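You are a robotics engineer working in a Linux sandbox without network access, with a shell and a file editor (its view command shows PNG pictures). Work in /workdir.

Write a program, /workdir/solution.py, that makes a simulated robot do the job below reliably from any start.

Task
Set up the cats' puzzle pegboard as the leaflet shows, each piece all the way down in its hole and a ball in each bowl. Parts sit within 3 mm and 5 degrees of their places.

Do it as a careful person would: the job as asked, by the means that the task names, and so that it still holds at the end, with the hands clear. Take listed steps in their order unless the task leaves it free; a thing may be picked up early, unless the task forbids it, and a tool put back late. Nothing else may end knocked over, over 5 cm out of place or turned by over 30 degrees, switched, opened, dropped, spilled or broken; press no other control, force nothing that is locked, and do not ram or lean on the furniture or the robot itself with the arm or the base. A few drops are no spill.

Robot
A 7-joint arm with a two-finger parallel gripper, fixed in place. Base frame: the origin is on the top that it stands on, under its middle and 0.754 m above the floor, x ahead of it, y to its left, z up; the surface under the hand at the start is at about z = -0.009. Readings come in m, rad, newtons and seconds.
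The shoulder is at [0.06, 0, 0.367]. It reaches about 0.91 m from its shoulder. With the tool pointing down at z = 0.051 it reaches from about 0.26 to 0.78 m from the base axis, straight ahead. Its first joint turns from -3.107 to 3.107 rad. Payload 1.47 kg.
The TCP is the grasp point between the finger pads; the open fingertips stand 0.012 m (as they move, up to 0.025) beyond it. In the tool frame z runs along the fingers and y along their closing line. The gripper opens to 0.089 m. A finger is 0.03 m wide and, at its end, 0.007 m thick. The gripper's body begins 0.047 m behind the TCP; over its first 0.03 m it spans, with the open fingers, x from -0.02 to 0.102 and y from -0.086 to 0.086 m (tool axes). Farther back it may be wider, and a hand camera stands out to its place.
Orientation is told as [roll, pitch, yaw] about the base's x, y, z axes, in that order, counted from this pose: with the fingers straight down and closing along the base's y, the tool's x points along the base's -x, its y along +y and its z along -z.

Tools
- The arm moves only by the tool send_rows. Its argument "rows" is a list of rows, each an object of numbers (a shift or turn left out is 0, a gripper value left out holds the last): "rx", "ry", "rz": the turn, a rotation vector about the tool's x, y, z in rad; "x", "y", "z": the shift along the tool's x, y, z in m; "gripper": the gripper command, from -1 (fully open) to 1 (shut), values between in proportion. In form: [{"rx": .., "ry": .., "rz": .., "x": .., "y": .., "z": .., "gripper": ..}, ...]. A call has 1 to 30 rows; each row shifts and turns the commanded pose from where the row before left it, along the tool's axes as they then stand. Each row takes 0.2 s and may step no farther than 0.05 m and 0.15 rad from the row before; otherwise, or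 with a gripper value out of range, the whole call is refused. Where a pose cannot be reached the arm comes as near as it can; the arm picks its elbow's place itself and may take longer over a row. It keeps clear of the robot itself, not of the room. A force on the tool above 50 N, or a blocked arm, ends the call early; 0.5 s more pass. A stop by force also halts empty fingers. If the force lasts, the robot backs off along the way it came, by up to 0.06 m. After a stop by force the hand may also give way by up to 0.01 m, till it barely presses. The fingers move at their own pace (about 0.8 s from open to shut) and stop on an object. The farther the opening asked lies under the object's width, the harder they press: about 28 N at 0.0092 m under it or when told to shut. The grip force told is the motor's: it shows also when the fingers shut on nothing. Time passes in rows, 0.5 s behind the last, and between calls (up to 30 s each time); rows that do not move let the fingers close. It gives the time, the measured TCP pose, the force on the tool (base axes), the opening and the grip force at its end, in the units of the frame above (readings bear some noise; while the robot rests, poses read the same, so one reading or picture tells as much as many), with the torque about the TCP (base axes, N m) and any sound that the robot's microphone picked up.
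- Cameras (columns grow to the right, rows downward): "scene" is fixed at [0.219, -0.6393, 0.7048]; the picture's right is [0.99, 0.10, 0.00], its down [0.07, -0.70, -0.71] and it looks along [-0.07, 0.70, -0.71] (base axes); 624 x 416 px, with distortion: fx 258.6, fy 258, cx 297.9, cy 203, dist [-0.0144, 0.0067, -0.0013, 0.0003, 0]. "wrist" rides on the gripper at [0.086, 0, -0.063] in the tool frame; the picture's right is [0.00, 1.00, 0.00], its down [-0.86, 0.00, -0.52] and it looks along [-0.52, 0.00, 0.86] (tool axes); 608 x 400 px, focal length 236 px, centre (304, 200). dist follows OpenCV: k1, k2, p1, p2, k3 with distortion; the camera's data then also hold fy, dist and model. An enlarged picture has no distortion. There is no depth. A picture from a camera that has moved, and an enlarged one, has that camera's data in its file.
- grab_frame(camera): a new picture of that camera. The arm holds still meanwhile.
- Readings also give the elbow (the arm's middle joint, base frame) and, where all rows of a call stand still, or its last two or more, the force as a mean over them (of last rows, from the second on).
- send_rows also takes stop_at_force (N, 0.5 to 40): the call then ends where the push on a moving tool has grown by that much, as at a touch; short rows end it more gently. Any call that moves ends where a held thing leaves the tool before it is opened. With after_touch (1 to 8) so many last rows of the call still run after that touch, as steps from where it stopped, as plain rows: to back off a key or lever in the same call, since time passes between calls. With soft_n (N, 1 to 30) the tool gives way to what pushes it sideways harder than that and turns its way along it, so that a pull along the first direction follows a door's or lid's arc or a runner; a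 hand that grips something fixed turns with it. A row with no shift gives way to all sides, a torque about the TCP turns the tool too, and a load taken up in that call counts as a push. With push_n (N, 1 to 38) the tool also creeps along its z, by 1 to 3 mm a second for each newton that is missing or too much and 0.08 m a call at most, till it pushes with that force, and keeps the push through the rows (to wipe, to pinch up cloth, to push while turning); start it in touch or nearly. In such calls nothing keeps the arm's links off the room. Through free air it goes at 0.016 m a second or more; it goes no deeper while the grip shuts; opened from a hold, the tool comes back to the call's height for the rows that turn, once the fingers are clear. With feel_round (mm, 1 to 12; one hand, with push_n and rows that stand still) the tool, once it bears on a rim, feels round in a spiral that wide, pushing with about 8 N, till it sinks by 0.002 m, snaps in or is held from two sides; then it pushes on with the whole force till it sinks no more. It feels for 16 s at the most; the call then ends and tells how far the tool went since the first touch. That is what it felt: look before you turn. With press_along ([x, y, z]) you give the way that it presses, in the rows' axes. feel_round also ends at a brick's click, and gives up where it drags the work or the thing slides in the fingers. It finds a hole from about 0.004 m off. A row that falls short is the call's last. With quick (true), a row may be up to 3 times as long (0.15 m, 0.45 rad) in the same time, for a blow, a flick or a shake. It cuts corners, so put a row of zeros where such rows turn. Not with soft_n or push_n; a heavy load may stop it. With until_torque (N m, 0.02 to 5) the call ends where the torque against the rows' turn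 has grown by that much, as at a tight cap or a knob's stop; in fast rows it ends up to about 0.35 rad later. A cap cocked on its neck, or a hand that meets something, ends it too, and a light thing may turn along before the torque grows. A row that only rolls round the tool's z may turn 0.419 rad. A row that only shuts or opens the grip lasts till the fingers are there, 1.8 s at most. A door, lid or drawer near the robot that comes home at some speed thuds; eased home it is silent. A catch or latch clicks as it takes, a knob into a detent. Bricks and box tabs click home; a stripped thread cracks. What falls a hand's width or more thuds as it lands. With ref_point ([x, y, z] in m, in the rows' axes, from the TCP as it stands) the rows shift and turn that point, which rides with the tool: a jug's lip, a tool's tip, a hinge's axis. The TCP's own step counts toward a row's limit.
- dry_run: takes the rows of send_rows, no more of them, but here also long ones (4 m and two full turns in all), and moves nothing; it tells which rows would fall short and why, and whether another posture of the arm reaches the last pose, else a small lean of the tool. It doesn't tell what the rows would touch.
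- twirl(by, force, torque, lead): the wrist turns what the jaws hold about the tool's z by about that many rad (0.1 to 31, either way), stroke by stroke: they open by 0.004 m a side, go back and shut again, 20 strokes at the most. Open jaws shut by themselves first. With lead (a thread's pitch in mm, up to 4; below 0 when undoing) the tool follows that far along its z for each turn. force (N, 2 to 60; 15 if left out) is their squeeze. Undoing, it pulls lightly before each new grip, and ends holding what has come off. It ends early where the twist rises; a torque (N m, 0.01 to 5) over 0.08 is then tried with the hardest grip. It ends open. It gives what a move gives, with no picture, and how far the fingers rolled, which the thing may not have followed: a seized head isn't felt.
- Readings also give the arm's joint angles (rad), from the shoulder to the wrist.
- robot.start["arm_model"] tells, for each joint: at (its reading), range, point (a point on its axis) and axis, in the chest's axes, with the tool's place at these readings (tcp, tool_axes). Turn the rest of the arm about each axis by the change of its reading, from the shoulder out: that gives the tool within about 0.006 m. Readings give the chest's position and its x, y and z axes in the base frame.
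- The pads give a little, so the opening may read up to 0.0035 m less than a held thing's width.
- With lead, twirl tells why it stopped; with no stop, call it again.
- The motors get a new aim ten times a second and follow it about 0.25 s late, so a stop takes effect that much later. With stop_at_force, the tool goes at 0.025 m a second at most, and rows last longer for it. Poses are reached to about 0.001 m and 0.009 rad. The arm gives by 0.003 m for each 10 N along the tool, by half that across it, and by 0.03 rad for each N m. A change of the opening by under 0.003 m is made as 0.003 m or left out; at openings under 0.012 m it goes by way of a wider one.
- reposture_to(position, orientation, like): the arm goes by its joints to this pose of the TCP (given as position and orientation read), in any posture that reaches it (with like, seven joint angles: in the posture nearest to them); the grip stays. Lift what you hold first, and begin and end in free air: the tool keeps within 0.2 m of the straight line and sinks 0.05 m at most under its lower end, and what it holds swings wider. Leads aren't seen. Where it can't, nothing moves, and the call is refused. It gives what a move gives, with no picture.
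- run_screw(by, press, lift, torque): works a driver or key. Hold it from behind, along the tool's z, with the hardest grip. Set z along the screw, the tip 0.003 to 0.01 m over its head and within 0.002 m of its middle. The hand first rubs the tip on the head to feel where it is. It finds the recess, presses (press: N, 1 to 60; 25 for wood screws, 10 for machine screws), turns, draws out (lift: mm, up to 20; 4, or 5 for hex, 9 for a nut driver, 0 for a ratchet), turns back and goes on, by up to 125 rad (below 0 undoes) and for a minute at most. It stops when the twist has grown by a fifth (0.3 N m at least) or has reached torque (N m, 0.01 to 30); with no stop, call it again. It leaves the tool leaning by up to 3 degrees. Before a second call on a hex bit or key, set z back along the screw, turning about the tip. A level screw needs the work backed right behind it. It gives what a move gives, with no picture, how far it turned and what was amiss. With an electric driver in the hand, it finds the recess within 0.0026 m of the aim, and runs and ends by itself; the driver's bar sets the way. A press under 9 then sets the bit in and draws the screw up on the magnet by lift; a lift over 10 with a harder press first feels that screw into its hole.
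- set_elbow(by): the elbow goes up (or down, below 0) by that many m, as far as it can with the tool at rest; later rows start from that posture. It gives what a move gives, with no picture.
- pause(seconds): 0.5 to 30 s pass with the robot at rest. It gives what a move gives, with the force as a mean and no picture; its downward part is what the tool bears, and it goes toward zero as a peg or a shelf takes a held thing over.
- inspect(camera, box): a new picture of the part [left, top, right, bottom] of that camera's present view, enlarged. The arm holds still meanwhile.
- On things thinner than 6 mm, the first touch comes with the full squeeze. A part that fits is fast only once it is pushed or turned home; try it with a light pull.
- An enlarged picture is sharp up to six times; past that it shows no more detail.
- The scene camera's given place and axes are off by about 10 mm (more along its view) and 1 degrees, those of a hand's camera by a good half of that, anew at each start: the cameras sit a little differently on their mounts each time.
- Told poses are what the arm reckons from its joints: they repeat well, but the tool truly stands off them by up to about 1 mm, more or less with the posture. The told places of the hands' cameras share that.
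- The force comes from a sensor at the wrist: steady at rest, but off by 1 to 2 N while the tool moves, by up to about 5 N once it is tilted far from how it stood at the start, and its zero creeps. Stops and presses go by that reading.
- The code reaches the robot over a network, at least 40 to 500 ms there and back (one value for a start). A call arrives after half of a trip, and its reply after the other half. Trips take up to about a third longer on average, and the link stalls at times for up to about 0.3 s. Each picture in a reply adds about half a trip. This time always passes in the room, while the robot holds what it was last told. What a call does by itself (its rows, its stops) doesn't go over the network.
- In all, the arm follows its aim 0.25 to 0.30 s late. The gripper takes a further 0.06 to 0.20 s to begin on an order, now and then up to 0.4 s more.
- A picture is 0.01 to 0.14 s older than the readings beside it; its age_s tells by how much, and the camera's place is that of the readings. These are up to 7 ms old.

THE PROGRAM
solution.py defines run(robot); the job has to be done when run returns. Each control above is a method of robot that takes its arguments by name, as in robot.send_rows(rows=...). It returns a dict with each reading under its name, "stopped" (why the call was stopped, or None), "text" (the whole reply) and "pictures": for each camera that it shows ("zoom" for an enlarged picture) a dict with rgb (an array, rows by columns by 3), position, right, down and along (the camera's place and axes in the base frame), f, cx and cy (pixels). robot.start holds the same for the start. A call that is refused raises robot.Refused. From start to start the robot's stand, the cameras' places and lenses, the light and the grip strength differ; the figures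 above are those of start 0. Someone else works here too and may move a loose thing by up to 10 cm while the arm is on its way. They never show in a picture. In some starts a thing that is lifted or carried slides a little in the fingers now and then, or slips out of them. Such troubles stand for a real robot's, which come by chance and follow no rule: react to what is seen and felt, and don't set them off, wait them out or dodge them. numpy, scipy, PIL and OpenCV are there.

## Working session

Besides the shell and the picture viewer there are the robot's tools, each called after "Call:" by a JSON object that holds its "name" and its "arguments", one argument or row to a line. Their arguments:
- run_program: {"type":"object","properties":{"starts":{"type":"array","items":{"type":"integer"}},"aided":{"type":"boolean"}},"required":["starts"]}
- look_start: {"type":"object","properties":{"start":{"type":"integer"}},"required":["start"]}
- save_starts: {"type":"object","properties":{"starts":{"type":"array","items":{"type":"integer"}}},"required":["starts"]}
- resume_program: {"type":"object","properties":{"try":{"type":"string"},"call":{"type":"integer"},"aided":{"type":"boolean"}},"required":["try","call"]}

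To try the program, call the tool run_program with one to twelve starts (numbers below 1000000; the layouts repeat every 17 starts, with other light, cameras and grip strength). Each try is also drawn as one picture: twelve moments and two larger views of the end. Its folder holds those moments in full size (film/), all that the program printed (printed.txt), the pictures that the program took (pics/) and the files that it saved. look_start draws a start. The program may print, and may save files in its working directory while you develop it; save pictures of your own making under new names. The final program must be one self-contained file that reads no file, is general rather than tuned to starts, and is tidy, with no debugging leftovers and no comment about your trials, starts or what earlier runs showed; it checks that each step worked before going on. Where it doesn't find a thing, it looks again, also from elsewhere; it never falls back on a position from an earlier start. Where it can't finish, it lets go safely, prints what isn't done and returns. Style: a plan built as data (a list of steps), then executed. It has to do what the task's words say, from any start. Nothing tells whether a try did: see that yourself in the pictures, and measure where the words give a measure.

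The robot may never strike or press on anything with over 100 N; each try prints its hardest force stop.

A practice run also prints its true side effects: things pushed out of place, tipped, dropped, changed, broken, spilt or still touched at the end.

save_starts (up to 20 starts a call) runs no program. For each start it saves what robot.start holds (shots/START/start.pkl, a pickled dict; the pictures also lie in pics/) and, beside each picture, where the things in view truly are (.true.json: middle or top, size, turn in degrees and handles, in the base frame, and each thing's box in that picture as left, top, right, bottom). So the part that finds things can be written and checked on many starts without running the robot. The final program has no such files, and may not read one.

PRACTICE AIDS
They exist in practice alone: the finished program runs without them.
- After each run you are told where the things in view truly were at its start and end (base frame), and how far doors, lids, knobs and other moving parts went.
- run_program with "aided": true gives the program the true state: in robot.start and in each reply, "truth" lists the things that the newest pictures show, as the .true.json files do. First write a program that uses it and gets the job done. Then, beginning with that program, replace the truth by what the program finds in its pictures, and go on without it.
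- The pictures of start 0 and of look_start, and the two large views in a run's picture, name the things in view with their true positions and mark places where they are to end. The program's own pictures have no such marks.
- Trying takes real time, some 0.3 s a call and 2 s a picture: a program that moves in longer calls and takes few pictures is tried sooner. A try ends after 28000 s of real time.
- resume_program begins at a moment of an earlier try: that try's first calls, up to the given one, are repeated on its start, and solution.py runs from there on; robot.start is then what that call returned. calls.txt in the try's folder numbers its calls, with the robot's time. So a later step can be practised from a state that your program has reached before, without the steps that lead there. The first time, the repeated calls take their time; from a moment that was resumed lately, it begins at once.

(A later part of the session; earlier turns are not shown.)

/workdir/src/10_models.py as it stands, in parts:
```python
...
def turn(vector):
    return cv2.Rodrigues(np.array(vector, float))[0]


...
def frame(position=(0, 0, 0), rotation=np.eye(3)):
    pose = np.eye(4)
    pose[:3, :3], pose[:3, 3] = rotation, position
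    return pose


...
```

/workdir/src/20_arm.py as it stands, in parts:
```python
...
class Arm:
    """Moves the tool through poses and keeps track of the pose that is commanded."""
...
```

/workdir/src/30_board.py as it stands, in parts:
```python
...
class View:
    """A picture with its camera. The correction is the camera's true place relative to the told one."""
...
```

```bash
cd /workdir; for s in 0 2 4 7 16; do echo == $s; grep -v "look True" runs/008_start$s/log.txt | grep -v calibrate | cut -c1-200; grep calibrate runs/008_start$s/log.txt | tail -1; done
cat > dev/rec.py <<'E'
"""load(run) -> (start, calls); calls = [(name, kwargs, reply)], pictures re-attached from pics/ by checksum"""
import pickle,glob,numpy as np
from PIL import Image
def load(run):
    start,calls=pickle.load(open(f'{run}/rec.pkl','rb'))
    ims={}
    for f in glob.glob(f'{run}/pics/*.png'):
        a=np.array(Image.open(f).convert('RGB')); ims[int(a.astype(np.int64).sum())]=(a,f)
    for r in [start]+[c[2] for c in calls]:
        if isinstance(r,dict):
            for p in (r.get('pictures') or {}).values(): p['rgb'],p['file']=ims.get(p['rgb'],(None,None))
    return start,calls
def views(run,S,corr=None):
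    """[(call number, camera, View, truth)]"""
    import re
    start,calls=load(run)
    if corr is None:
        l=[l for l in open(f'{run}/log.txt') if 'calibrate' in l][-1]; x=np.array(l.split('[')[2].split(']')[0].split(),float); corr=x[:6]; board=S.frame(x[6:9],S.turn(x[9]*S.Z))
    class R: pass
    R.start=start; arm=S.Arm(R); out=[]
    for i,(n,k,r) in enumerate(calls):
        if not isinstance(r,dict): continue
        if 'position' in r: arm.reading=r
        if r.get('pictures'):
            p=list(r['pictures'].values())[0]
            v=S.View(p,corr,arm.pose,arm.gap) if k['camera']=='wrist' else S.View(p)
            v.file=p['file']; out.append((i+1,k['camera'],v,r.get('truth')))
    return out,board,start
E
python3 - <<'E'
import sys; sys.path.insert(0,'dev')
import rec,solution as S,cv2,numpy as np
L=[]
for s in (0,4,16):
    V,b,st=rec.views(f'runs/008_start{s}',S)
    L.append(np.hstack([cv2.resize(v[2].rgb[...,::-1],(380,250),interpolation=cv2.INTER_AREA) for v in V[7:12]]))
cv2.imwrite('tmp/m.png',np.vstack(L))
E
```

```text
== 0
[0] scene 32 [ 0.27940683 -0.07376334  0.018     ]
[2] True [-0.309, -0.51, -0.014, 2.365, -0.005, 1.285, 0.003]
[5] wrist 40 [ 0.29516765 -0.08681116  0.018     ]
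[41] real 51 cpu 3
[23] calibrate [ 0.0038  0.001  -0.0039 -0.0032  0.0132 -0.0044  0.2876 -0.091   0.0157 -2.2929] [40, 40, 35, 36, 36, 35, 38] 0.164
== 2
[0] scene 23 [0.2692256 0.1309656 0.018    ]
[2] True [0.555, -0.513, 0.0, 2.368, 0.003, 1.283, -0.003]
[5] wrist 40 [0.28901662 0.08621729 0.018     ]
[42] real 48 cpu 3
[23] calibrate [ 0.0011 -0.0009  0.0047 -0.0028 -0.0015  0.0043  0.2876  0.0869  0.0211 -1.6377] [40, 40, 35, 36, 38, 35, 40] 0.108
== 4
[0] scene 40 [ 0.49030425 -0.27121317  0.018     ]
[2] True [-0.543, -0.51, -0.017, 2.367, -0.007, 1.281, 0.005]
[5] wrist 40 [ 0.47781945 -0.26354379  0.018     ]
[40] real 43 cpu 3
[23] calibrate [ 0.0042 -0.0011  0.0011 -0.0154 -0.0003 -0.015   0.4719 -0.2645  0.0172  3.0563] [40, 40, 37, 37, 33, 37, 40] 0.116
== 7
[0] scene 40 [ 0.25398973 -0.17749923  0.018     ]
[2] True [-0.752, -0.51, 0.01, 2.365, 0.003, 1.285, 0.002]
[5] wrist 40 [ 0.24522576 -0.14633224  0.018     ]
[28] dry 15 would fall short: row 14 (row 14: the arm would meet the robot's body; short by 0.022 m and 0.052 rad; another posture of the arm reaches the last pose)
[41] real 42 cpu 3
[23] calibrate [ 0.0016 -0.0028  0.0034  0.0038 -0.003  -0.0103  0.2438 -0.1503  0.0184 -1.8186] [40, 39, 38, 35, 38, 37, 35] 0.113
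== 16
[0] scene 40 [ 0.22273996 -0.45880117  0.018     ]
[2] True [-1.178, -0.51, -0.044, 2.365, -0.019, 1.283, 0.019]
[5] wrist 40 [ 0.23468109 -0.45875191  0.018     ]
[41] real 44 cpu 3
[23] calibrate [-0.0002 -0.0004  0.011   0.002  -0.0086 -0.0055  0.2373 -0.4577  0.0216  2.6091] [40, 40, 38, 36, 35, 36, 39] 0.171
```

View /workdir/tmp/m.png

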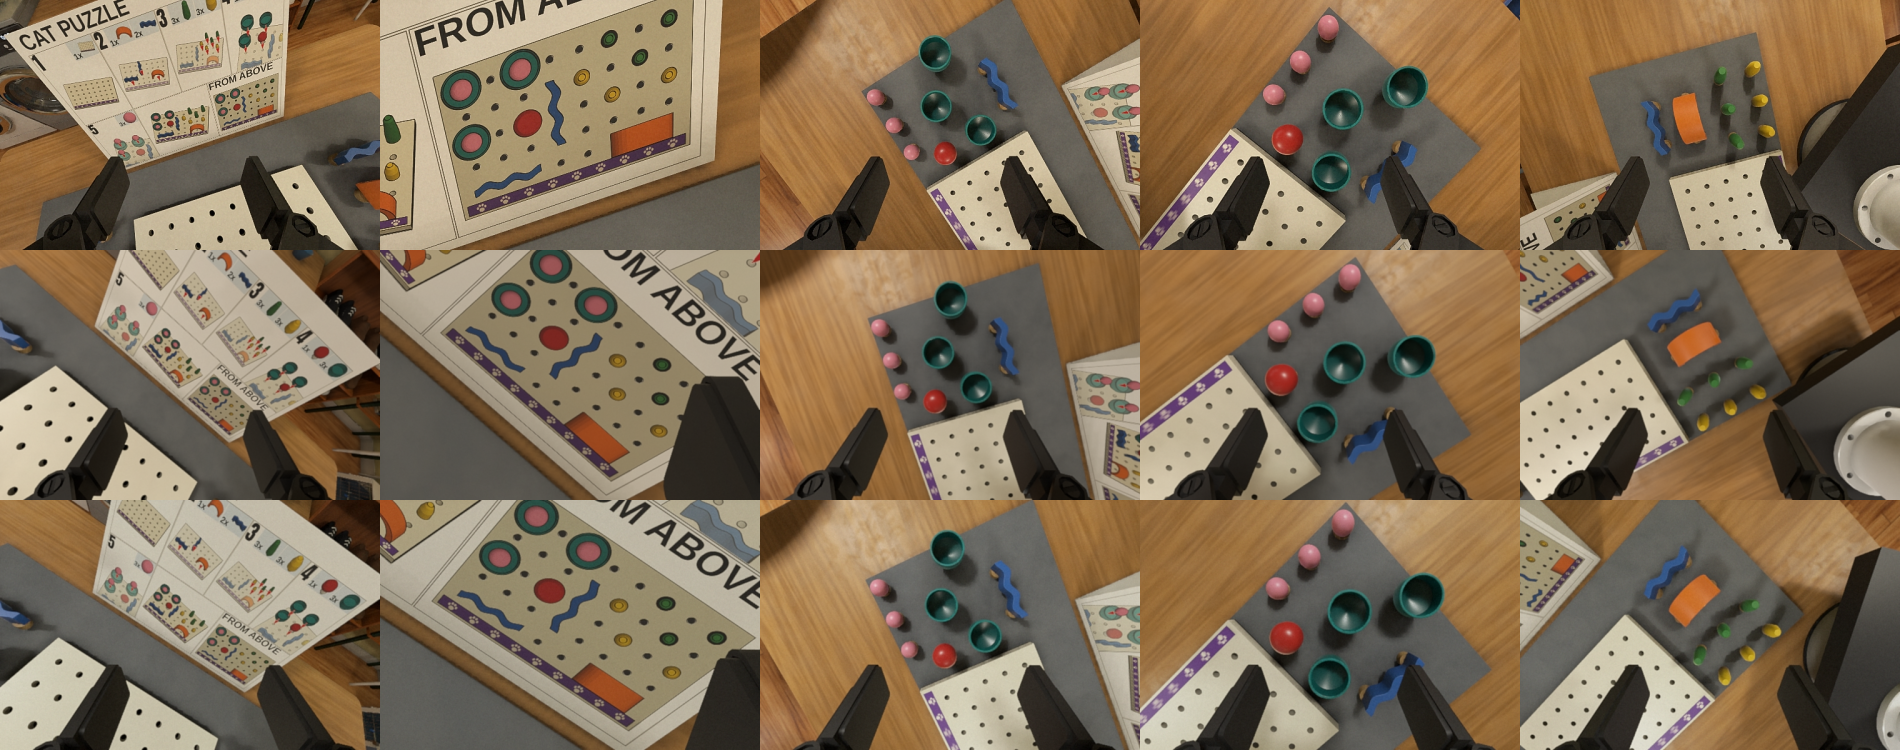

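```bash
cd /workdir && ls -la . src dev tmp runs | head -120 && cat src/10_models.py
```

```text
.:
total 72
drwxr-xr-x  9 agent agent  4096 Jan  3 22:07 .
drwxr-xr-x 22 root  root   4096 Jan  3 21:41 ..
drwxr-xr-x  2 agent agent  4096 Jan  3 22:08 dev
drwxr-xr-x  2 agent agent  4096 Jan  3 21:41 pics
drwxr-xr-x 15 agent agent  4096 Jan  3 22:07 runs
drwxr-xr-x 19 agent agent  4096 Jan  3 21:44 shots
-rw-r--r--  1 agent agent 33081 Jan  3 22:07 solution.py
drwxr-xr-x  2 agent agent  4096 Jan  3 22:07 src
drwxr-xr-x  3 agent agent  4096 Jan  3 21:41 start0
drwxr-xr-x  2 agent agent  4096 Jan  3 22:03 tmp

dev:
total 44
drwxr-xr-x 2 agent agent 4096 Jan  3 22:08 .
drwxr-xr-x 9 agent agent 4096 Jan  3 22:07 ..
-rw-r--r-- 1 agent agent 3195 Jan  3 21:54 base.py
-rw-r--r-- 1 agent agent 3295 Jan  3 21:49 cal0.py
-rw-r--r-- 1 agent agent 1078 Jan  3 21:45 e1.py
-rw-r--r-- 1 agent agent  253 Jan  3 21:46 e2.py
-rw-r--r-- 1 agent agent 1536 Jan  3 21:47 e3.py
-rw-r--r-- 1 agent agent 2392 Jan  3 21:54 e4.py
-rw-r--r-- 1 agent agent 1875 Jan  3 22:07 e5.py
-rw-r--r-- 1 agent agent 1351 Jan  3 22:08 rec.py
-rw-r--r-- 1 agent agent 1855 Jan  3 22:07 tail.py

runs:
total 60
drwxr-xr-x 15 agent agent 4096 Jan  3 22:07 .
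drwxr-xr-x  9 agent agent 4096 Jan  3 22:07 ..
drwxr-xr-x  3 agent agent 4096 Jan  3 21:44 002_start1
drwxr-xr-x  4 agent agent 4096 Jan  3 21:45 003_start3
drwxr-xr-x  4 agent agent 4096 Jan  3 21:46 004_start0
drwxr-xr-x  4 agent agent 4096 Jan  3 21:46 004_start4
drwxr-xr-x  4 agent agent 4096 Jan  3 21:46 004_start5
drwxr-xr-x  4 agent agent 4096 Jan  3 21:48 005_start3
drwxr-xr-x  4 agent agent 4096 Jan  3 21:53 006_start3
drwxr-xr-x  4 agent agent 4096 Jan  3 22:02 007_start3
drwxr-xr-x  4 agent agent 4096 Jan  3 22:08 008_start0
drwxr-xr-x  4 agent agent 4096 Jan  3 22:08 008_start16
drwxr-xr-x  4 agent agent 4096 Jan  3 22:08 008_start2
drwxr-xr-x  4 agent agent 4096 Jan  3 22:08 008_start4
drwxr-xr-x  4 agent agent 4096 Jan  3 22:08 008_start7

src:
total 48
drwxr-xr-x 2 agent agent  4096 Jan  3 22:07 .
drwxr-xr-x 9 agent agent  4096 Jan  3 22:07 ..
-rw-r--r-- 1 agent agent 11121 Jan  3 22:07 10_models.py
-rw-r--r-- 1 agent agent  4163 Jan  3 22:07 20_arm.py
-rw-r--r-- 1 agent agent  8486 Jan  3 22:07 30_board.py
-rw-r--r-- 1 agent agent  5581 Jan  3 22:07 50_plan.py

tmp:
total 10920
drwxr-xr-x 2 agent agent    4096 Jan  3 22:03 .
drwxr-xr-x 9 agent agent    4096 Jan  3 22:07 ..
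-rw-r--r-- 1 agent agent     666 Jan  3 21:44 kit.py
-rw-r--r-- 1 agent agent 2231343 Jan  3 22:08 m.png
-rw-r--r-- 1 agent agent 2284458 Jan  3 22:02 m2.png
-rw-r--r-- 1 agent agent    1549 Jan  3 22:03 meas.py
-rw-r--r-- 1 agent agent     843 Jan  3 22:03 meas2.py
-rw-r--r-- 1 agent agent     574 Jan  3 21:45 mont.py
-rw-r--r-- 1 agent agent     925 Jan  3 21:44 sheet.py
-rw-r--r-- 1 agent agent 2351426 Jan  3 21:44 sheet0.png
-rw-r--r-- 1 agent agent 2354330 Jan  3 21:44 sheet1.png
-rw-r--r-- 1 agent agent 1918781 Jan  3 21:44 sheet2.png
-rw-r--r-- 1 agent agent    1870 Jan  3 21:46 tri.py
"""Sets up the cats' puzzle pegboard as its leaflet shows.

The hand camera is calibrated on the board's holes and then reads the leaflet's plan view.
That gives a list of steps, each a set of places to fill. Every piece is found by its colour
and outline, measured again in the fingers, eased into its hole by touch and checked by sight.
Poses are 4 x 4 matrices in the base frame; lengths are in metres.
"""
import itertools
from dataclasses import dataclass, field
from functools import lru_cache

import cv2
import numpy as np
from scipy.ndimage import map_coordinates
from scipy.optimize import least_squares
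from scipy.spatial import ConvexHull
from scipy.spatial.transform import Rotation

# ---------------------------------------------------------------- geometry

MM = 0.001
X, Y, Z = np.eye(3)
norm = np.linalg.norm


def turn(vector):
    return cv2.Rodrigues(np.array(vector, float))[0]


def turn_vector(rotation):
    return Rotation.from_matrix(rotation).as_rotvec()


def turn_between(a, b):
    """The smallest turn, as a vector, that takes the unit vector a to the unit vector b."""
    axis = np.cross(a, b)
    if norm(axis) < 1e-9:
        return np.zeros(3) if a @ b > 0 else np.pi * unit(np.cross(a, a + X + 2 * Y))
    return unit(axis) * np.arctan2(norm(axis), a @ b)


def unit(vector):
    return vector / max(norm(vector), 1e-12)


def wrap(angle):
    return (angle + np.pi) % (2 * np.pi) - np.pi


def frame(position=(0, 0, 0), rotation=np.eye(3)):
    pose = np.eye(4)
    pose[:3, :3], pose[:3, 3] = rotation, position
    return pose


def inverse(pose):
    return frame(-pose[:3, :3].T @ pose[:3, 3], pose[:3, :3].T)


def apply(pose, points):
    return np.asarray(points) @ pose[:3, :3].T + pose[:3, 3]


def shifted(pose, shift):
    return frame(pose[:3, 3] + shift, pose[:3, :3])


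def nudged(pose, change):
    """The pose shifted and turned along its own axes by six numbers."""
    return pose @ frame(change[:3], turn(change[3:6]))


def apart(a, b):
    """Distance and angle between two poses."""
    return norm(a[:3, 3] - b[:3, 3]), norm(turn_vector(a[:3, :3].T @ b[:3, :3]))


def box(xs, ys, zs):
    return np.array(list(itertools.product(xs, ys, zs)), float)


def box_distance(points, low, high):
    beyond = np.maximum(np.asarray(low) - points, points - np.asarray(high))
    return norm(np.maximum(beyond, 0), axis=-1) + np.minimum(beyond.max(axis=-1), 0)


def lathe(profile, x=0.0, sides=32):
    """Corners of a round convex part, from (radius, height) pairs in millimetres."""
    angles = np.arange(sides) * 2 * np.pi / sides
    return MM * np.array([(x + r * np.cos(a), r * np.sin(a), z) for r, z in profile for a in angles])


def surface_points(corners, spacing):
    """Points spread over the surface of a convex part."""
    points = [corners]
    for a, b, c in corners[ConvexHull(corners).simplices]:
        n = int(max(norm(b - a), norm(c - a), norm(c - b)) / spacing) + 1
        i, j = np.nonzero(np.add.outer(np.arange(n + 1), np.arange(n + 1)) <= n)
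        points.append(a + np.outer(i / n, b - a) + np.outer(j / n, c - a))
    points = np.vstack(points)
    points = points[np.argsort(-norm(points - corners.mean(axis=0), axis=1))]
    return points[np.unique(np.round(points / spacing), axis=0, return_index=True)[1]]


# ---------------------------------------------------------------- the kit

PITCH = 0.04
COLUMNS, ROWS = 8, 5
# The board's frame lies on its top, amid the holes, with y pointing away from the paw stripe.
HOLES = PITCH * box(np.arange(COLUMNS) - 3.5, np.arange(ROWS) - 2, [0])
BOARD_LOW, BOARD_HIGH = np.array([-0.17, -0.124, -0.016]), np.array([0.17, 0.11, 0.0])
STRIPE_Y = -0.111
PEG_LENGTH = 0.012
BALL_RADIUS = 0.015
PEG = [(4, 0), (5, 1.5), (5, 12)]


class Kind:
    """A sort of piece, made of convex parts. Its frame has z up and lies level with the peg's foot."""

    def __init__(self, name, count, parts, pegs=(0.0,), waist=None, unpainted=()):
        self.name, self.count, self.pegs, self.waist = name, count, pegs, waist
        self.painted = list(parts)
        self.parts = self.painted + list(unpainted)
        self.corners = np.vstack(self.parts)
        self.low, self.high = self.corners.min(axis=0), self.corners.max(axis=0)
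        self.middle = (self.low + self.high) / 2
        self.size = norm(self.corners - self.middle, axis=1).max()
        self.planes = [np.unique(ConvexHull(part).equations.round(5), axis=0) for part in self.parts]
        points = np.vstack([surface_points(part, 0.005) for part in self.parts])
        self.points = points[np.unique(np.round(points / 0.004), axis=0, return_index=True)[1]]

    def distance(self, points):
        """Least distance from points in the piece's frame to the piece; exact only close by."""
        rough = box_distance(points, self.low, self.high)
        near = points[rough < 0.012]
        if not len(near):
            return rough.min(initial=1.0)
        return min((near @ planes[:, :3].T + planes[:, 3]).max(axis=1).min() for planes in self.planes)


def chained(sections):
    """Convex parts between successive cross-sections (in millimetres), standing on two pegs."""
    return [MM * np.vstack(pair) for pair in zip(sections, sections[1:])] + [lathe(PEG, x, 16) for x in (-40, 40)]


def rib_wave(x):
    return 0.004 * np.sin(2 * np.pi * x / PITCH)


TUNNEL = Kind("arched tunnel", 1, chained([
    [(a * np.cos(t), y, 12 + b * np.sin(t)) for a, b in ((46, 48), (34, 43)) for y in (-20, 20)]
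    for t in np.linspace(0, np.pi, 17)]), pegs=(-PITCH, PITCH))
RIB = Kind("wavy rib", 2, chained([
    box([x], rib_wave(x * MM) / MM + np.array([-6, 6]), (12, 40))
    for x in range(-50, 51, 5)]), pegs=(-PITCH, PITCH))
# A waist is the straight band that the fingers take: its width, lowest and highest level.
TALL_CONE = Kind("tall cone", 3, [lathe([(11, 12), (11, 36), (7.3, 64), (5, 68)]), lathe(PEG)],
                 waist=(0.022, 0.012, 0.036))
SHORT_CONE = Kind("short cone", 3, [lathe([(11, 12), (11, 30), (7.5, 40), (5, 44)]), lathe(PEG)],
                  waist=(0.022, 0.012, 0.030))
TOADSTOOL = Kind("toadstool peg", 1, [lathe([(20, 38), (20, 49), (15, 56), (6, 60)])],
                 waist=(0.040, 0.038, 0.049), unpainted=[lathe([(10, 12), (10, 38)]), lathe(PEG)])
BOWL = Kind("paw bowl", 3, [lathe([(18, 15.5), (27, 29.5), (27, 46)]), lathe([(18, 12), (18, 15.5)]), lathe(PEG)],
            waist=(0.054, 0.030, 0.046))
BALL = Kind("rattle ball", 3, [lathe([(15 * np.sin(t), 15 * np.cos(t)) for t in np.linspace(0.1, np.pi - 0.1, 15)])],
            pegs=())
KINDS = (TUNNEL, RIB, TALL_CONE, SHORT_CONE, TOADSTOOL, BOWL, BALL)
COLLAR = Kind("collar", 0, [lathe([(11, 0), (11, 12)], sides=16)])


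@dataclass(eq=False)
class Piece:
    kind: Kind
    pose: np.ndarray
    match: float = 1.0
    failures: int = 0

    @property
    def middle(self):
        return apply(self.pose, self.kind.middle)


# ---------------------------------------------------------------- the robot's build

SHOULDER = np.array([0.06, 0.0, 0.367])
UPPER_ARM, FOREARM, WRIST_TO_TCP = np.array([0.0525, 0.293]), np.array([-0.0775, 0.3425]), (0.076, 0.2468)
PLATE_LOW, PLATE_HIGH = (-0.16, -0.13, 0.07), (0.14, 0.13, 0.102)
POINTING_DOWN = np.diag([-1.0, 1.0, -1.0])
CAMERA_OUTWARD = np.diag([1.0, -1.0, -1.0])
CAMERA_MOUNT = frame((0.087, 0.0, -0.063), turn(-0.543 * Y) @ turn(np.pi / 2 * Z))
FULL_OPENING = 0.0888
PAD_HALF_WIDTH = 0.015


def fingertip(gap):
    """How far the fingertips stand beyond the TCP at this opening."""
    return np.sqrt(0.055 ** 2 - (gap / 2 - 0.009) ** 2) - 0.030


def finger_parts(gap):
    """Convex parts of both fingers in the tool frame; the two pads come first."""
    h, t = gap / 2, fingertip(gap)
    swing = np.arcsin((h - 0.009) / 0.055) + 0.466
    knuckle = (0.035 + 0.058 * np.sin(swing), -0.091 + 0.058 * np.cos(swing))
    outlines = [
        (0.0155, [(h, t), (h + 0.007, t), (h + 0.007, t - 0.042), (h, t - 0.042)]),
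        (0.010, [(h + 0.007, t - 0.008), (h + 0.013, t - 0.008), (h + 0.013, t - 0.042), (h + 0.007, t - 0.042)]),
        (0.015, [(h + 0.004, t - 0.042), (h + 0.017, t - 0.039), (h + 0.034, t - 0.057), (0.035, -0.06), (0.016, -0.06)]),
        (0.008, [(h + 0.026, t - 0.054), knuckle, (0.05, -0.1), (0.035, -0.06)])]
    return [np.array([(x, side * y, z) for x in (-half, half) for y, z in outline])
            for half, outline in outlines for side in (-1, 1)]


@lru_cache(maxsize=None)
def housing_points():
    body = np.vstack([box((-x, x), (-y, y), [z]) for x, y, z in
                      ((0.02, 0.048, -0.047), (0.027, 0.053, -0.06), (0.038, 0.052, -0.15))])
    camera = apply(CAMERA_MOUNT, box((-0.018, 0.018), (-0.017, 0.017), (-0.028, 0.004)))
    bracket = np.vstack([box([x], (-0.007, 0.007), (z - 0.008, z + 0.008)) for x, z in ((0.03, -0.125), (0.09, -0.08))])
    parts = [body, bracket, box((-0.056, -0.03), (-0.016, 0.016), (-0.125, -0.078)),
             lathe([(42, -150), (46, -280)], sides=16)]
    return np.vstack([surface_points(part, 0.012) for part in parts] + [surface_points(camera, 0.007)])


@lru_cache(maxsize=None)
def hand_points(gap_mm, pads=True):
    """Surface points of the whole hand in the tool frame."""
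    fingers = finger_parts(gap_mm * MM)[0 if pads else 2:]
    return np.vstack([surface_points(part, 0.006) for part in fingers] + [housing_points()])


def posture(tool):
    """The arm's easiest way to hold this tool pose as (strain, wrist centre, last joint), or None."""
    last = np.linspace(-2.9, 2.9, 117)
    cos, sin = np.cos(last)[:, None], np.sin(last)[:, None]
    x, y, z, tcp = tool[:3].T
    bend_axis = -sin * x - cos * y
    wrist = tcp + WRIST_TO_TCP[0] * (sin * y - cos * x) - WRIST_TO_TCP[1] * z
    span = norm(wrist - SHOULDER, axis=1)
    ahead = (wrist - SHOULDER) / span[:, None]
    a, b = norm(UPPER_ARM), norm(FOREARM)
    droop = np.arccos(np.clip((span ** 2 + b * b - a * a) / (2 * span * b), -1, 1)) - np.arctan2(*FOREARM)
    along = np.sum(ahead * bend_axis, axis=1)
    across = bend_axis - along[:, None] * ahead
    length = np.maximum(norm(across, axis=1), 1e-9)
    across /= length[:, None]
    share = -along / np.tan(droop) / length
    below = share[:, None] * across + np.sqrt(np.maximum(1 - share ** 2, 0))[:, None] * np.cross(across, ahead)
    level = np.cross(Z, ahead)
    swivel = np.arccos(np.clip(np.sum(np.cross(ahead, below) * level, axis=1) / norm(level, axis=1), -1, 1))
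    forearm = np.cos(droop)[:, None] * ahead + np.sin(droop)[:, None] * below
    bend = np.arctan2(np.sum(np.cross(forearm, z) * bend_axis, axis=1), forearm @ z)
    possible = ((span > 0.142) & (span < a + b - 0.001) & (abs(share) < 1) & (swivel < 0.9)
                & (bend > -1.45) & (bend < 2.6) & (norm((wrist - SHOULDER)[:, :2], axis=1) > 0.11))
    if not possible.any():
        return None
    strain = (0.5 * swivel ** 2 + 15 * np.maximum(span - 0.625, 0) + 15 * np.maximum(0.17 - span, 0)
              + 0.5 * np.maximum(abs(last) - 2.0, 0) + 0.02 * abs(last))
    best = np.argmin(np.where(possible, strain, np.inf))
    return strain[best], wrist[best], last[best]
```

```bash
cd /workdir && cat src/20_arm.py src/30_board.py src/50_plan.py
```

```text
# ---------------------------------------------------------------- moving the arm

class Setback(Exception):
    """Something did not go as planned; the message says what."""


def grip_command(gap):
    return float(np.clip(1 - 2 * gap / FULL_OPENING, -1, 1))


class Arm:
    """Moves the tool through poses and keeps track of the pose that is commanded."""

    def __init__(self, robot):
        self.robot = robot
        self.reading = robot.start
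        self.goal = self.pose

    @property
    def pose(self):
        rotation = Rotation.from_euler("xyz", self.reading["orientation"]).as_matrix()
        return frame(self.reading["position"], rotation @ POINTING_DOWN)

    @property
    def gap(self):
        return min(max(self.reading["finger_gap"], 0.0), FULL_OPENING)

    @property
    def force(self):
        return np.array(self.reading.get("mean force", self.reading["wrist_force"]))

    def rows(self, poses, step, swing):
        """Rows that lead straight from pose to pose, each with the pose at its end."""
        rows, here = [], self.goal
        for pose in poses:
            shift, twist = pose[:3, 3] - here[:3, 3], turn_vector(here[:3, :3].T @ pose[:3, :3])
            count = int(max(norm(shift) / step, norm(twist) / swing)) + 1
            for _ in range(count):
                change = np.r_[here[:3, :3].T @ shift, twist] / count
                here = nudged(here, change)
                rows.append((dict(zip(("x", "y", "z", "rx", "ry", "rz"), change.tolist())), here))
        return rows

    def can_follow(self, poses, gap=None):
        rows = [row for row, _ in self.rows(poses, 1.0, 1.0)]
        if len(rows) > 30:
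            return self.can_follow(poses[::-2][::-1], gap)
        if gap is not None:
            rows[0]["gripper"] = grip_command(gap)
        try:
            text = self.robot.dry_run(rows=rows)["text"]
            if "fall short" in text: dbg("dry", len(rows), text)  #DBG
            return "fall short" not in text
        except self.robot.Refused as e:
            dbg("dry refused", e)  #DBG
            return False

    def follow(self, poses, step=0.04, swing=0.14, **options):
        """Goes through the poses; tells whether the last one was reached without a stop."""
        rows = self.rows(poses, step, swing)
        for first in range(0, len(rows), 30):
            batch = rows[first:first + 30]
            self.reading = self.robot.send_rows(rows=[row for row, _ in batch], **options)
            self.goal = batch[-1][1]
            distance, angle = apart(self.goal, self.pose)
            if self.reading["stopped"] or distance > 0.005 or angle > 0.04:
                self.goal = self.pose
                return False
        return True

    def settle(self, pose, tolerance=0.0005, tries=3):
        """Trims the command until the measured pose is the wanted one."""
        for _ in range(tries):
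            distance, angle = apart(pose, self.pose)
            if distance < tolerance and angle < 0.012:
                break
            rotation = self.goal[:3, :3]
            if angle >= 0.012:
                rotation = pose[:3, :3] @ self.pose[:3, :3].T @ rotation
            self.follow([frame(self.goal[:3, 3] + 0.8 * (pose[:3, 3] - self.pose[:3, 3]), rotation)], step=0.005)

    def grip(self, gap):
        self.reading = self.robot.send_rows(rows=[{"gripper": grip_command(gap)}, {"x": 0.0}, {"x": 0.0}])

    def unwind(self, pose):
        """Goes by the joints to a pose in free air, with the elbow up and the wrist untwisted."""
        bearing = np.arctan2(pose[1, 3], pose[0, 3] - SHOULDER[0])
        like = [float(bearing), -0.4, 0.0, 2.5, 0.0, 1.0, float(posture(pose)[2])]
        orientation = Rotation.from_matrix(pose[:3, :3] @ POINTING_DOWN).as_euler("xyz")
        try:
            self.reading = self.robot.reposture_to(position=pose[:3, 3].tolist(), orientation=orientation.tolist(), like=like)
        except self.robot.Refused as e:
            dbg("unwind refused", e)  #DBG
            return False
        arrived = apart(pose, self.pose)[0] < 0.005
        self.goal = pose if arrived else self.pose
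        return arrived


# ---------------------------------------------------------------- pictures

class View:
    """A picture with its camera. The correction is the camera's true place relative to the told one."""

    def __init__(self, picture, correction=np.zeros(6), tool=None, gap=None, white=None):
        self.rgb = np.ascontiguousarray(picture["rgb"])
        self.f = picture["f"]
        self.centre = np.array([picture["cx"], picture["cy"]]) - 0.5
        if np.any(picture.get("dist", 0)):
            lens = np.array([[self.f, 0, self.centre[0]], [0, picture["fy"], self.centre[1]], [0, 0, 1]])
            self.rgb = cv2.undistort(self.rgb, lens, np.array(picture["dist"], float), None, self.matrix)
        axes = np.column_stack([picture[name] for name in ("right", "down", "along")])
        self.told = frame(picture["position"], Rotation.from_matrix(axes).as_matrix())
        self.pose = nudged(self.told, correction)
        self.shape = self.rgb.shape[:2]
        self.tool, self.gap, self.white = tool, gap, white

    @property
    def matrix(self):
        return np.array([[self.f, 0, self.centre[0]], [0, self.f, self.centre[1]], [0, 0, 1]])

    def project(self, points, pose=None):
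        pose = self.pose if pose is None else pose
        seen = (points - pose[:3, 3]) @ pose[:3, :3]
        return seen[..., :2] / np.maximum(seen[..., 2:], 0.005) * self.f + self.centre

    def on_level(self, pixels, z):
        """Where the rays through these pixels come down to a height."""
        pixels = np.reshape(pixels, (-1, 2))
        rays = np.c_[(pixels - self.centre) / self.f, np.ones(len(pixels))] @ self.pose[:3, :3].T
        return self.pose[:3, 3] + rays * (z - self.pose[2, 3]) / np.minimum(rays[:, 2:], -1e-3)

    def contains(self, pixels, border=0):
        return np.all((pixels >= border) & (pixels <= np.array(self.shape[::-1]) - 1 - border), axis=-1)

    def colours_at(self, points):
        return sample(self.rgb.astype(np.float32), self.project(points))

    def mask(self, parts, pose=np.eye(4), grow=0):
        """The pixels that convex parts at this pose cover."""
        mask = np.zeros(self.shape, np.uint8)
        for part in parts:
            points = apply(pose, part)
            if ((points - self.pose[:3, 3]) @ self.pose[:3, 2]).max() > 0.01:
                hull = cv2.convexHull(np.clip(self.project(points), -8000, 8000).astype(np.float32))
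                cv2.fillConvexPoly(mask, np.round(hull * 4).astype(np.int32), 1, shift=2)
        return grown(mask, grow)


def sample(image, pixels):
    flat = np.clip(pixels, -9, 9999).reshape(-1, 2).T[::-1]
    layers = [map_coordinates(layer, flat, order=1, mode="nearest", output=np.float32)
              for layer in np.atleast_3d(image).transpose(2, 0, 1)]
    return np.stack(layers, axis=-1).reshape(pixels.shape[:-1] + image.shape[2:])


def disc(radius):
    return cv2.getStructuringElement(cv2.MORPH_ELLIPSE, (2 * int(radius) + 1,) * 2)


def grown(mask, radius):
    return cv2.dilate(mask.astype(np.uint8), disc(radius)) > 0


def dark_spots(rgb, radius):
    """Middles of dark spots on a bright ground, up to about this radius in pixels."""
    grey = cv2.GaussianBlur(rgb[..., 1].astype(np.float32), (0, 0), 0.6)
    ground = cv2.morphologyEx(grey, cv2.MORPH_CLOSE, disc(radius))
    dark = (grey < 0.72 * ground) & (ground > 0.45 * np.percentile(grey, 98))
    _, _, stats, middles = cv2.connectedComponentsWithStats(dark.astype(np.uint8))
    width, height, area = stats[1:, 2:].T
    return middles[1:][(area >= 3) & (np.maximum(width, height) < 3 * radius) & (area > 0.4 * width * height)]


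# ---------------------------------------------------------------- the board

def find_board(view, level):
    """Looks for the grid of holes at about this height; gives the board's pose and the holes seen."""
    spots = view.on_level(dark_spots(view.rgb, 2 + 0.009 * view.f / (view.pose[2, 3] - level)), level)[:, :2]
    spots = spots[norm(spots, axis=1) < 1.1]
    best, most = None, 0
    for spot in spots:
        offsets = spots - spot
        neighbours = offsets[abs(norm(offsets, axis=1) - PITCH) < 0.15 * PITCH]
        heading = np.exp(4j * np.arctan2(neighbours[:, 1], neighbours[:, 0])).sum()
        if abs(heading) < 2.7:
            continue
        cells = offsets @ turn(np.angle(heading) / 4 * Z)[:2, :2] / norm(neighbours, axis=1).mean()
        for extent in (2.5, 4.5, 7.5, 7.5):
            on_grid = (norm(cells - np.round(cells), axis=1) < 0.17) & (abs(cells).max(axis=1) < extent)
            terms = np.c_[offsets, np.ones(len(spots))]
            cells = terms @ np.linalg.lstsq(terms[on_grid], np.round(cells[on_grid]), rcond=None)[0]
        if on_grid.sum() <= most:
            continue
        for grid in (np.round(cells[on_grid]), np.round(cells[on_grid]) @ [[0, 1], [-1, 0]]):
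            for corner in itertools.product(range(1 - COLUMNS, 1), range(1 - ROWS, 1)):
                inside = np.all((grid >= corner) & (grid < np.add(corner, (COLUMNS, ROWS))), axis=1)
                count = len(np.unique(grid[inside] @ (ROWS, 1)))
                if count > most:
                    most, best = count, ((grid[inside] - corner - (3.5, 2)) * PITCH, spots[on_grid][inside])
    if most < 14:
        return None, 0
    model, seen = (points @ (1, 1j) for points in best)
    yaw = np.angle(np.sum((seen - seen.mean()) * np.conj(model - model.mean())))
    middle = seen.mean() - model.mean() * np.exp(1j * yaw)

    def purple(pose):
        band = box(np.linspace(-0.16, 0.16, 40), STRIPE_Y + np.linspace(-0.05, 0.01, 13), [0])
        _, green, blue = view.colours_at(apply(pose, band)).T / board_colour(view, pose)[:, None]
        return np.sum((blue > 1.35 * green) & (blue > 0.25))

    return max((frame((middle.real, middle.imag, level), turn(a * Z)) for a in (yaw, yaw + np.pi)), key=purple), most


def board_colour(view, board):
    points = apply(board, HOLES + (PITCH / 2, PITCH / 2, 0))
    return np.maximum(np.median(view.colours_at(points[view.contains(view.project(points))]), axis=0), 1)


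def measure_holes(view, board, tolerance):
    """Finds the rims of open holes near where they should be; gives their numbers and middles in pixels."""
    light = cv2.GaussianBlur((view.rgb.astype(np.float32) / 255).mean(axis=2) ** 1.5, (0, 0), 0.6)
    radius = min(60, 2 + 0.008 * view.f / (view.pose[2, 3] - board[2, 3]))
    spots = view.on_level(dark_spots(view.rgb, radius), board[2, 3])
    angles, radii = np.arange(32) * np.pi / 16, np.arange(0.0025, 0.008, 0.0001)
    spokes = np.c_[np.cos(angles), np.sin(angles), np.zeros(32)]
    numbers, pixels = [], []
    for number, hole in enumerate(apply(board, HOLES) if len(spots) else []):
        middle = spots[np.argmin(norm(spots - hole, axis=1))].copy()
        if norm(middle - hole) > tolerance:
            continue
        for _ in range(3):
            rays = view.project(middle + spokes[:, None] * radii[:, None])
            rise = np.maximum(np.diff(sample(light, rays), axis=1), 0)
            weight = np.maximum(rise - 0.5 * rise.max(axis=1, keepdims=True), 0) + 1e-9
            rim = weight @ (radii[1:] + radii[:-1]) / 2 / weight.sum(axis=1)
            circle = np.linalg.lstsq(spokes + Z, rim, rcond=None)[0]
            middle[:2] += circle[:2]
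        if view.contains(rays).all() and np.std((spokes + Z) @ circle - rim) < 0.0003 and 0.004 < circle[2] < 0.006:
            numbers.append(number)
            pixels.append(view.project(middle))
    return np.array(numbers, int), np.reshape(pixels, (-1, 2))


def calibrate(views, board, correction):
    """Fits the hand camera's place and the board's pose to the holes in several views."""
    def board_at(x):
        return frame(x[6:9], turn(x[9] * Z))

    def errors(x):
        misses = [view.project(apply(board_at(x), HOLES[numbers]), nudged(view.told, x)) - pixels
                  for view, (numbers, pixels) in zip(views, holes)]
        return np.r_[np.vstack(misses).ravel(), x[:3] / 0.01, x[3:6] / 0.02]

    x = np.r_[correction, board[:3, 3], np.arctan2(board[1, 0], board[0, 0])]
    for tolerance in (0.019, 0.004):
        for view in views:
            view.pose = nudged(view.told, x)
        holes = [measure_holes(view, board_at(x), tolerance) for view in views]
        x = least_squares(errors, x, x_scale=0.01, loss="soft_l1", f_scale=0.5).x
    dbg("calibrate", x.round(4), [len(n) for n, _ in holes], np.std(errors(x)).round(3))  #DBG
    return board_at(x), x[:6]


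# ---------------------------------------------------------------- room to move

@dataclass
class World:
    """What is known of the table: the board, the leaflet's stand, the pieces and their collars."""
    board: np.ndarray
    leaflet: np.ndarray = None
    pieces: list = field(default_factory=list)
    collars: list = field(default_factory=list)

    @property
    def mat(self):
        return self.board[2, 3] + BOARD_LOW[2]

    def height_over_ground(self, points):
        return min(points[:, 2].min() - self.mat,
                   box_distance(apply(inverse(self.board), points), BOARD_LOW, BOARD_HIGH).min())

    def clearance(self, points, ignore=()):
        """Least distance from the points to the pieces, the leaflet and the robot's stand."""
        least = min(box_distance(points, PLATE_LOW, PLATE_HIGH).min(),
                    norm(points[:, :2] - SHOULDER[:2], axis=1).min() - 0.066)
        if self.leaflet is not None:
            least = min(least, box_distance(apply(inverse(self.leaflet), points), LEAFLET_LOW, LEAFLET_HIGH).min())
        low, high = points.min(axis=0), points.max(axis=0)
        for piece in self.pieces + self.collars:
            middle, reach = piece.middle, piece.kind.size + 0.02
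            if piece not in ignore and np.all((middle > low - reach) & (middle < high + reach)):
                near = points[np.sum((points - middle) ** 2, axis=1) < reach ** 2]
                if len(near):
                    least = min(least, piece.kind.distance(apply(inverse(piece.pose), near)))
        return least

    def is_free(self, tool, points, margin, ignore=()):
        """Whether the arm reaches this pose and keeps the points (tool frame) and its wrist clear."""
        held = posture(tool)
        if held is None:
            return False
        points = np.vstack([apply(tool, points), held[1] + WRIST_HOUSING])
        return self.height_over_ground(points) > min(margin, 0.004) and self.clearance(points, ignore) > margin


WRIST_HOUSING = lathe([(65 * np.sin(t), 65 * np.cos(t)) for t in np.linspace(0.2, np.pi - 0.2, 8)], sides=14)


def polar(tool):
    """A tool pose as bearing, radius and height about the first joint, then lean (two numbers) and spin."""
    x, y = tool[:2, 3] - SHOULDER[:2]
    bearing = np.arctan2(y, x)
    rotation = turn(-bearing * Z) @ tool[:3, :3]
    lean = turn_between(-Z, rotation[:, 2])
    upright = turn(-lean) @ rotation
    spin = np.arctan2(upright[1, 0], upright[0, 0])
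    held = posture(tool)
    if held is not None:
        spin = wrap(spin + held[2]) - held[2]
    return np.array([bearing, np.hypot(x, y), tool[2, 3], lean[0], lean[1], spin])


def from_polar(bearing, radius, height, lean_x=0.0, lean_y=0.0, spin=0.0):
    position = (SHOULDER[0] + radius * np.cos(bearing), radius * np.sin(bearing), height)
    return frame(position, turn(bearing * Z) @ turn((lean_x, lean_y, 0)) @ turn(spin * Z) @ CAMERA_OUTWARD)


def route(world, start, end, points, ignore=()):
    """A free way up, across and down again for the hand and its load, as low as is safe; or None."""
    a, b = polar(start), polar(end)
    count = int(max(1.15 * apart(start, end)[0] / 0.035, (abs(b[0] + b[5] - a[0] - a[5]) + norm((b - a)[3:5])) / 0.13)) + 1
    for lift in (0, 0.015, 0.03, 0.045, 0.06, 0.08, 0.11, 0.15, 0.22):
        floor = min(a[2], b[2]) + lift
        rises = [max(floor - pose[2, 3], 0) for pose in (start, end)]
        if not all(world.is_free(shifted(pose, height * Z), points, 0.0005, ignore)
                   for pose, rise in zip((start, end), rises) for height in np.arange(rise, 0, -0.02)):
            return None
        for arc in (0.5, 1.0, 0.0, 1.6):
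            way = []
            for share in np.linspace(0, 1, count + 1):
                pose = from_polar(*(a + share * (b - a)))
                straight = start[:3, 3] + share * (end[:3, 3] - start[:3, 3])
                pose[:3, 3] = straight + arc * (pose[:3, 3] - straight) + np.interp(share, (0, 1), rises) * Z
                from_ends = min(norm((pose - start)[:3, 3]), norm((pose - end)[:3, 3]))
                if 0 < share < 1 and not world.is_free(pose, points, min(0.014, 0.002 + 0.15 * from_ends), ignore):
                    break
                way.append(pose)
            else:
                return way[0 if rises[0] else 1:] + ([end] if rises[1] else [])
    return None


def viewpoints(world, target, distance, direction=-Z, spin=0.0):
    """Free tool poses from which the hand camera sees a point, nearest to the wanted line of sight first."""
    bearing = np.arctan2(target[1], target[0] - SHOULDER[0])
    options = []
    slants = [np.zeros(3)] + [s * turn((bearing + k * np.pi / 4) * Z) @ Y for s in (0.25, 0.5, 0.8) for k in range(8)]
    for slant, twist, off_axis, scale in itertools.product(slants, (0, -0.5, 0.5, -1.1, 1.1), (0.1, 0.35), (1, 1.3)):
        sight = turn(slant) @ direction
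        in_tool = CAMERA_MOUNT[:3, :3] @ turn(off_axis * X) @ Z
        rotation = turn((bearing + spin + twist) * Z) @ CAMERA_OUTWARD
        rotation = turn(turn_between(-Z, sight)) @ turn(turn_between(rotation @ in_tool, -Z)) @ rotation
        pose = frame(target - scale * distance * sight - rotation @ CAMERA_MOUNT[:3, 3], rotation)
        options.append((2 * norm(slant) + 0.4 * abs(twist) + off_axis + 1.5 * scale, pose))
    for _, pose in sorted(options, key=lambda option: option[0]):
        held = posture(pose)
        if held and held[0] < 0.4 and pose[2, 3] > world.mat + 0.08 and world.is_free(pose, hand_points(89), 0.018):
            yield pose
```

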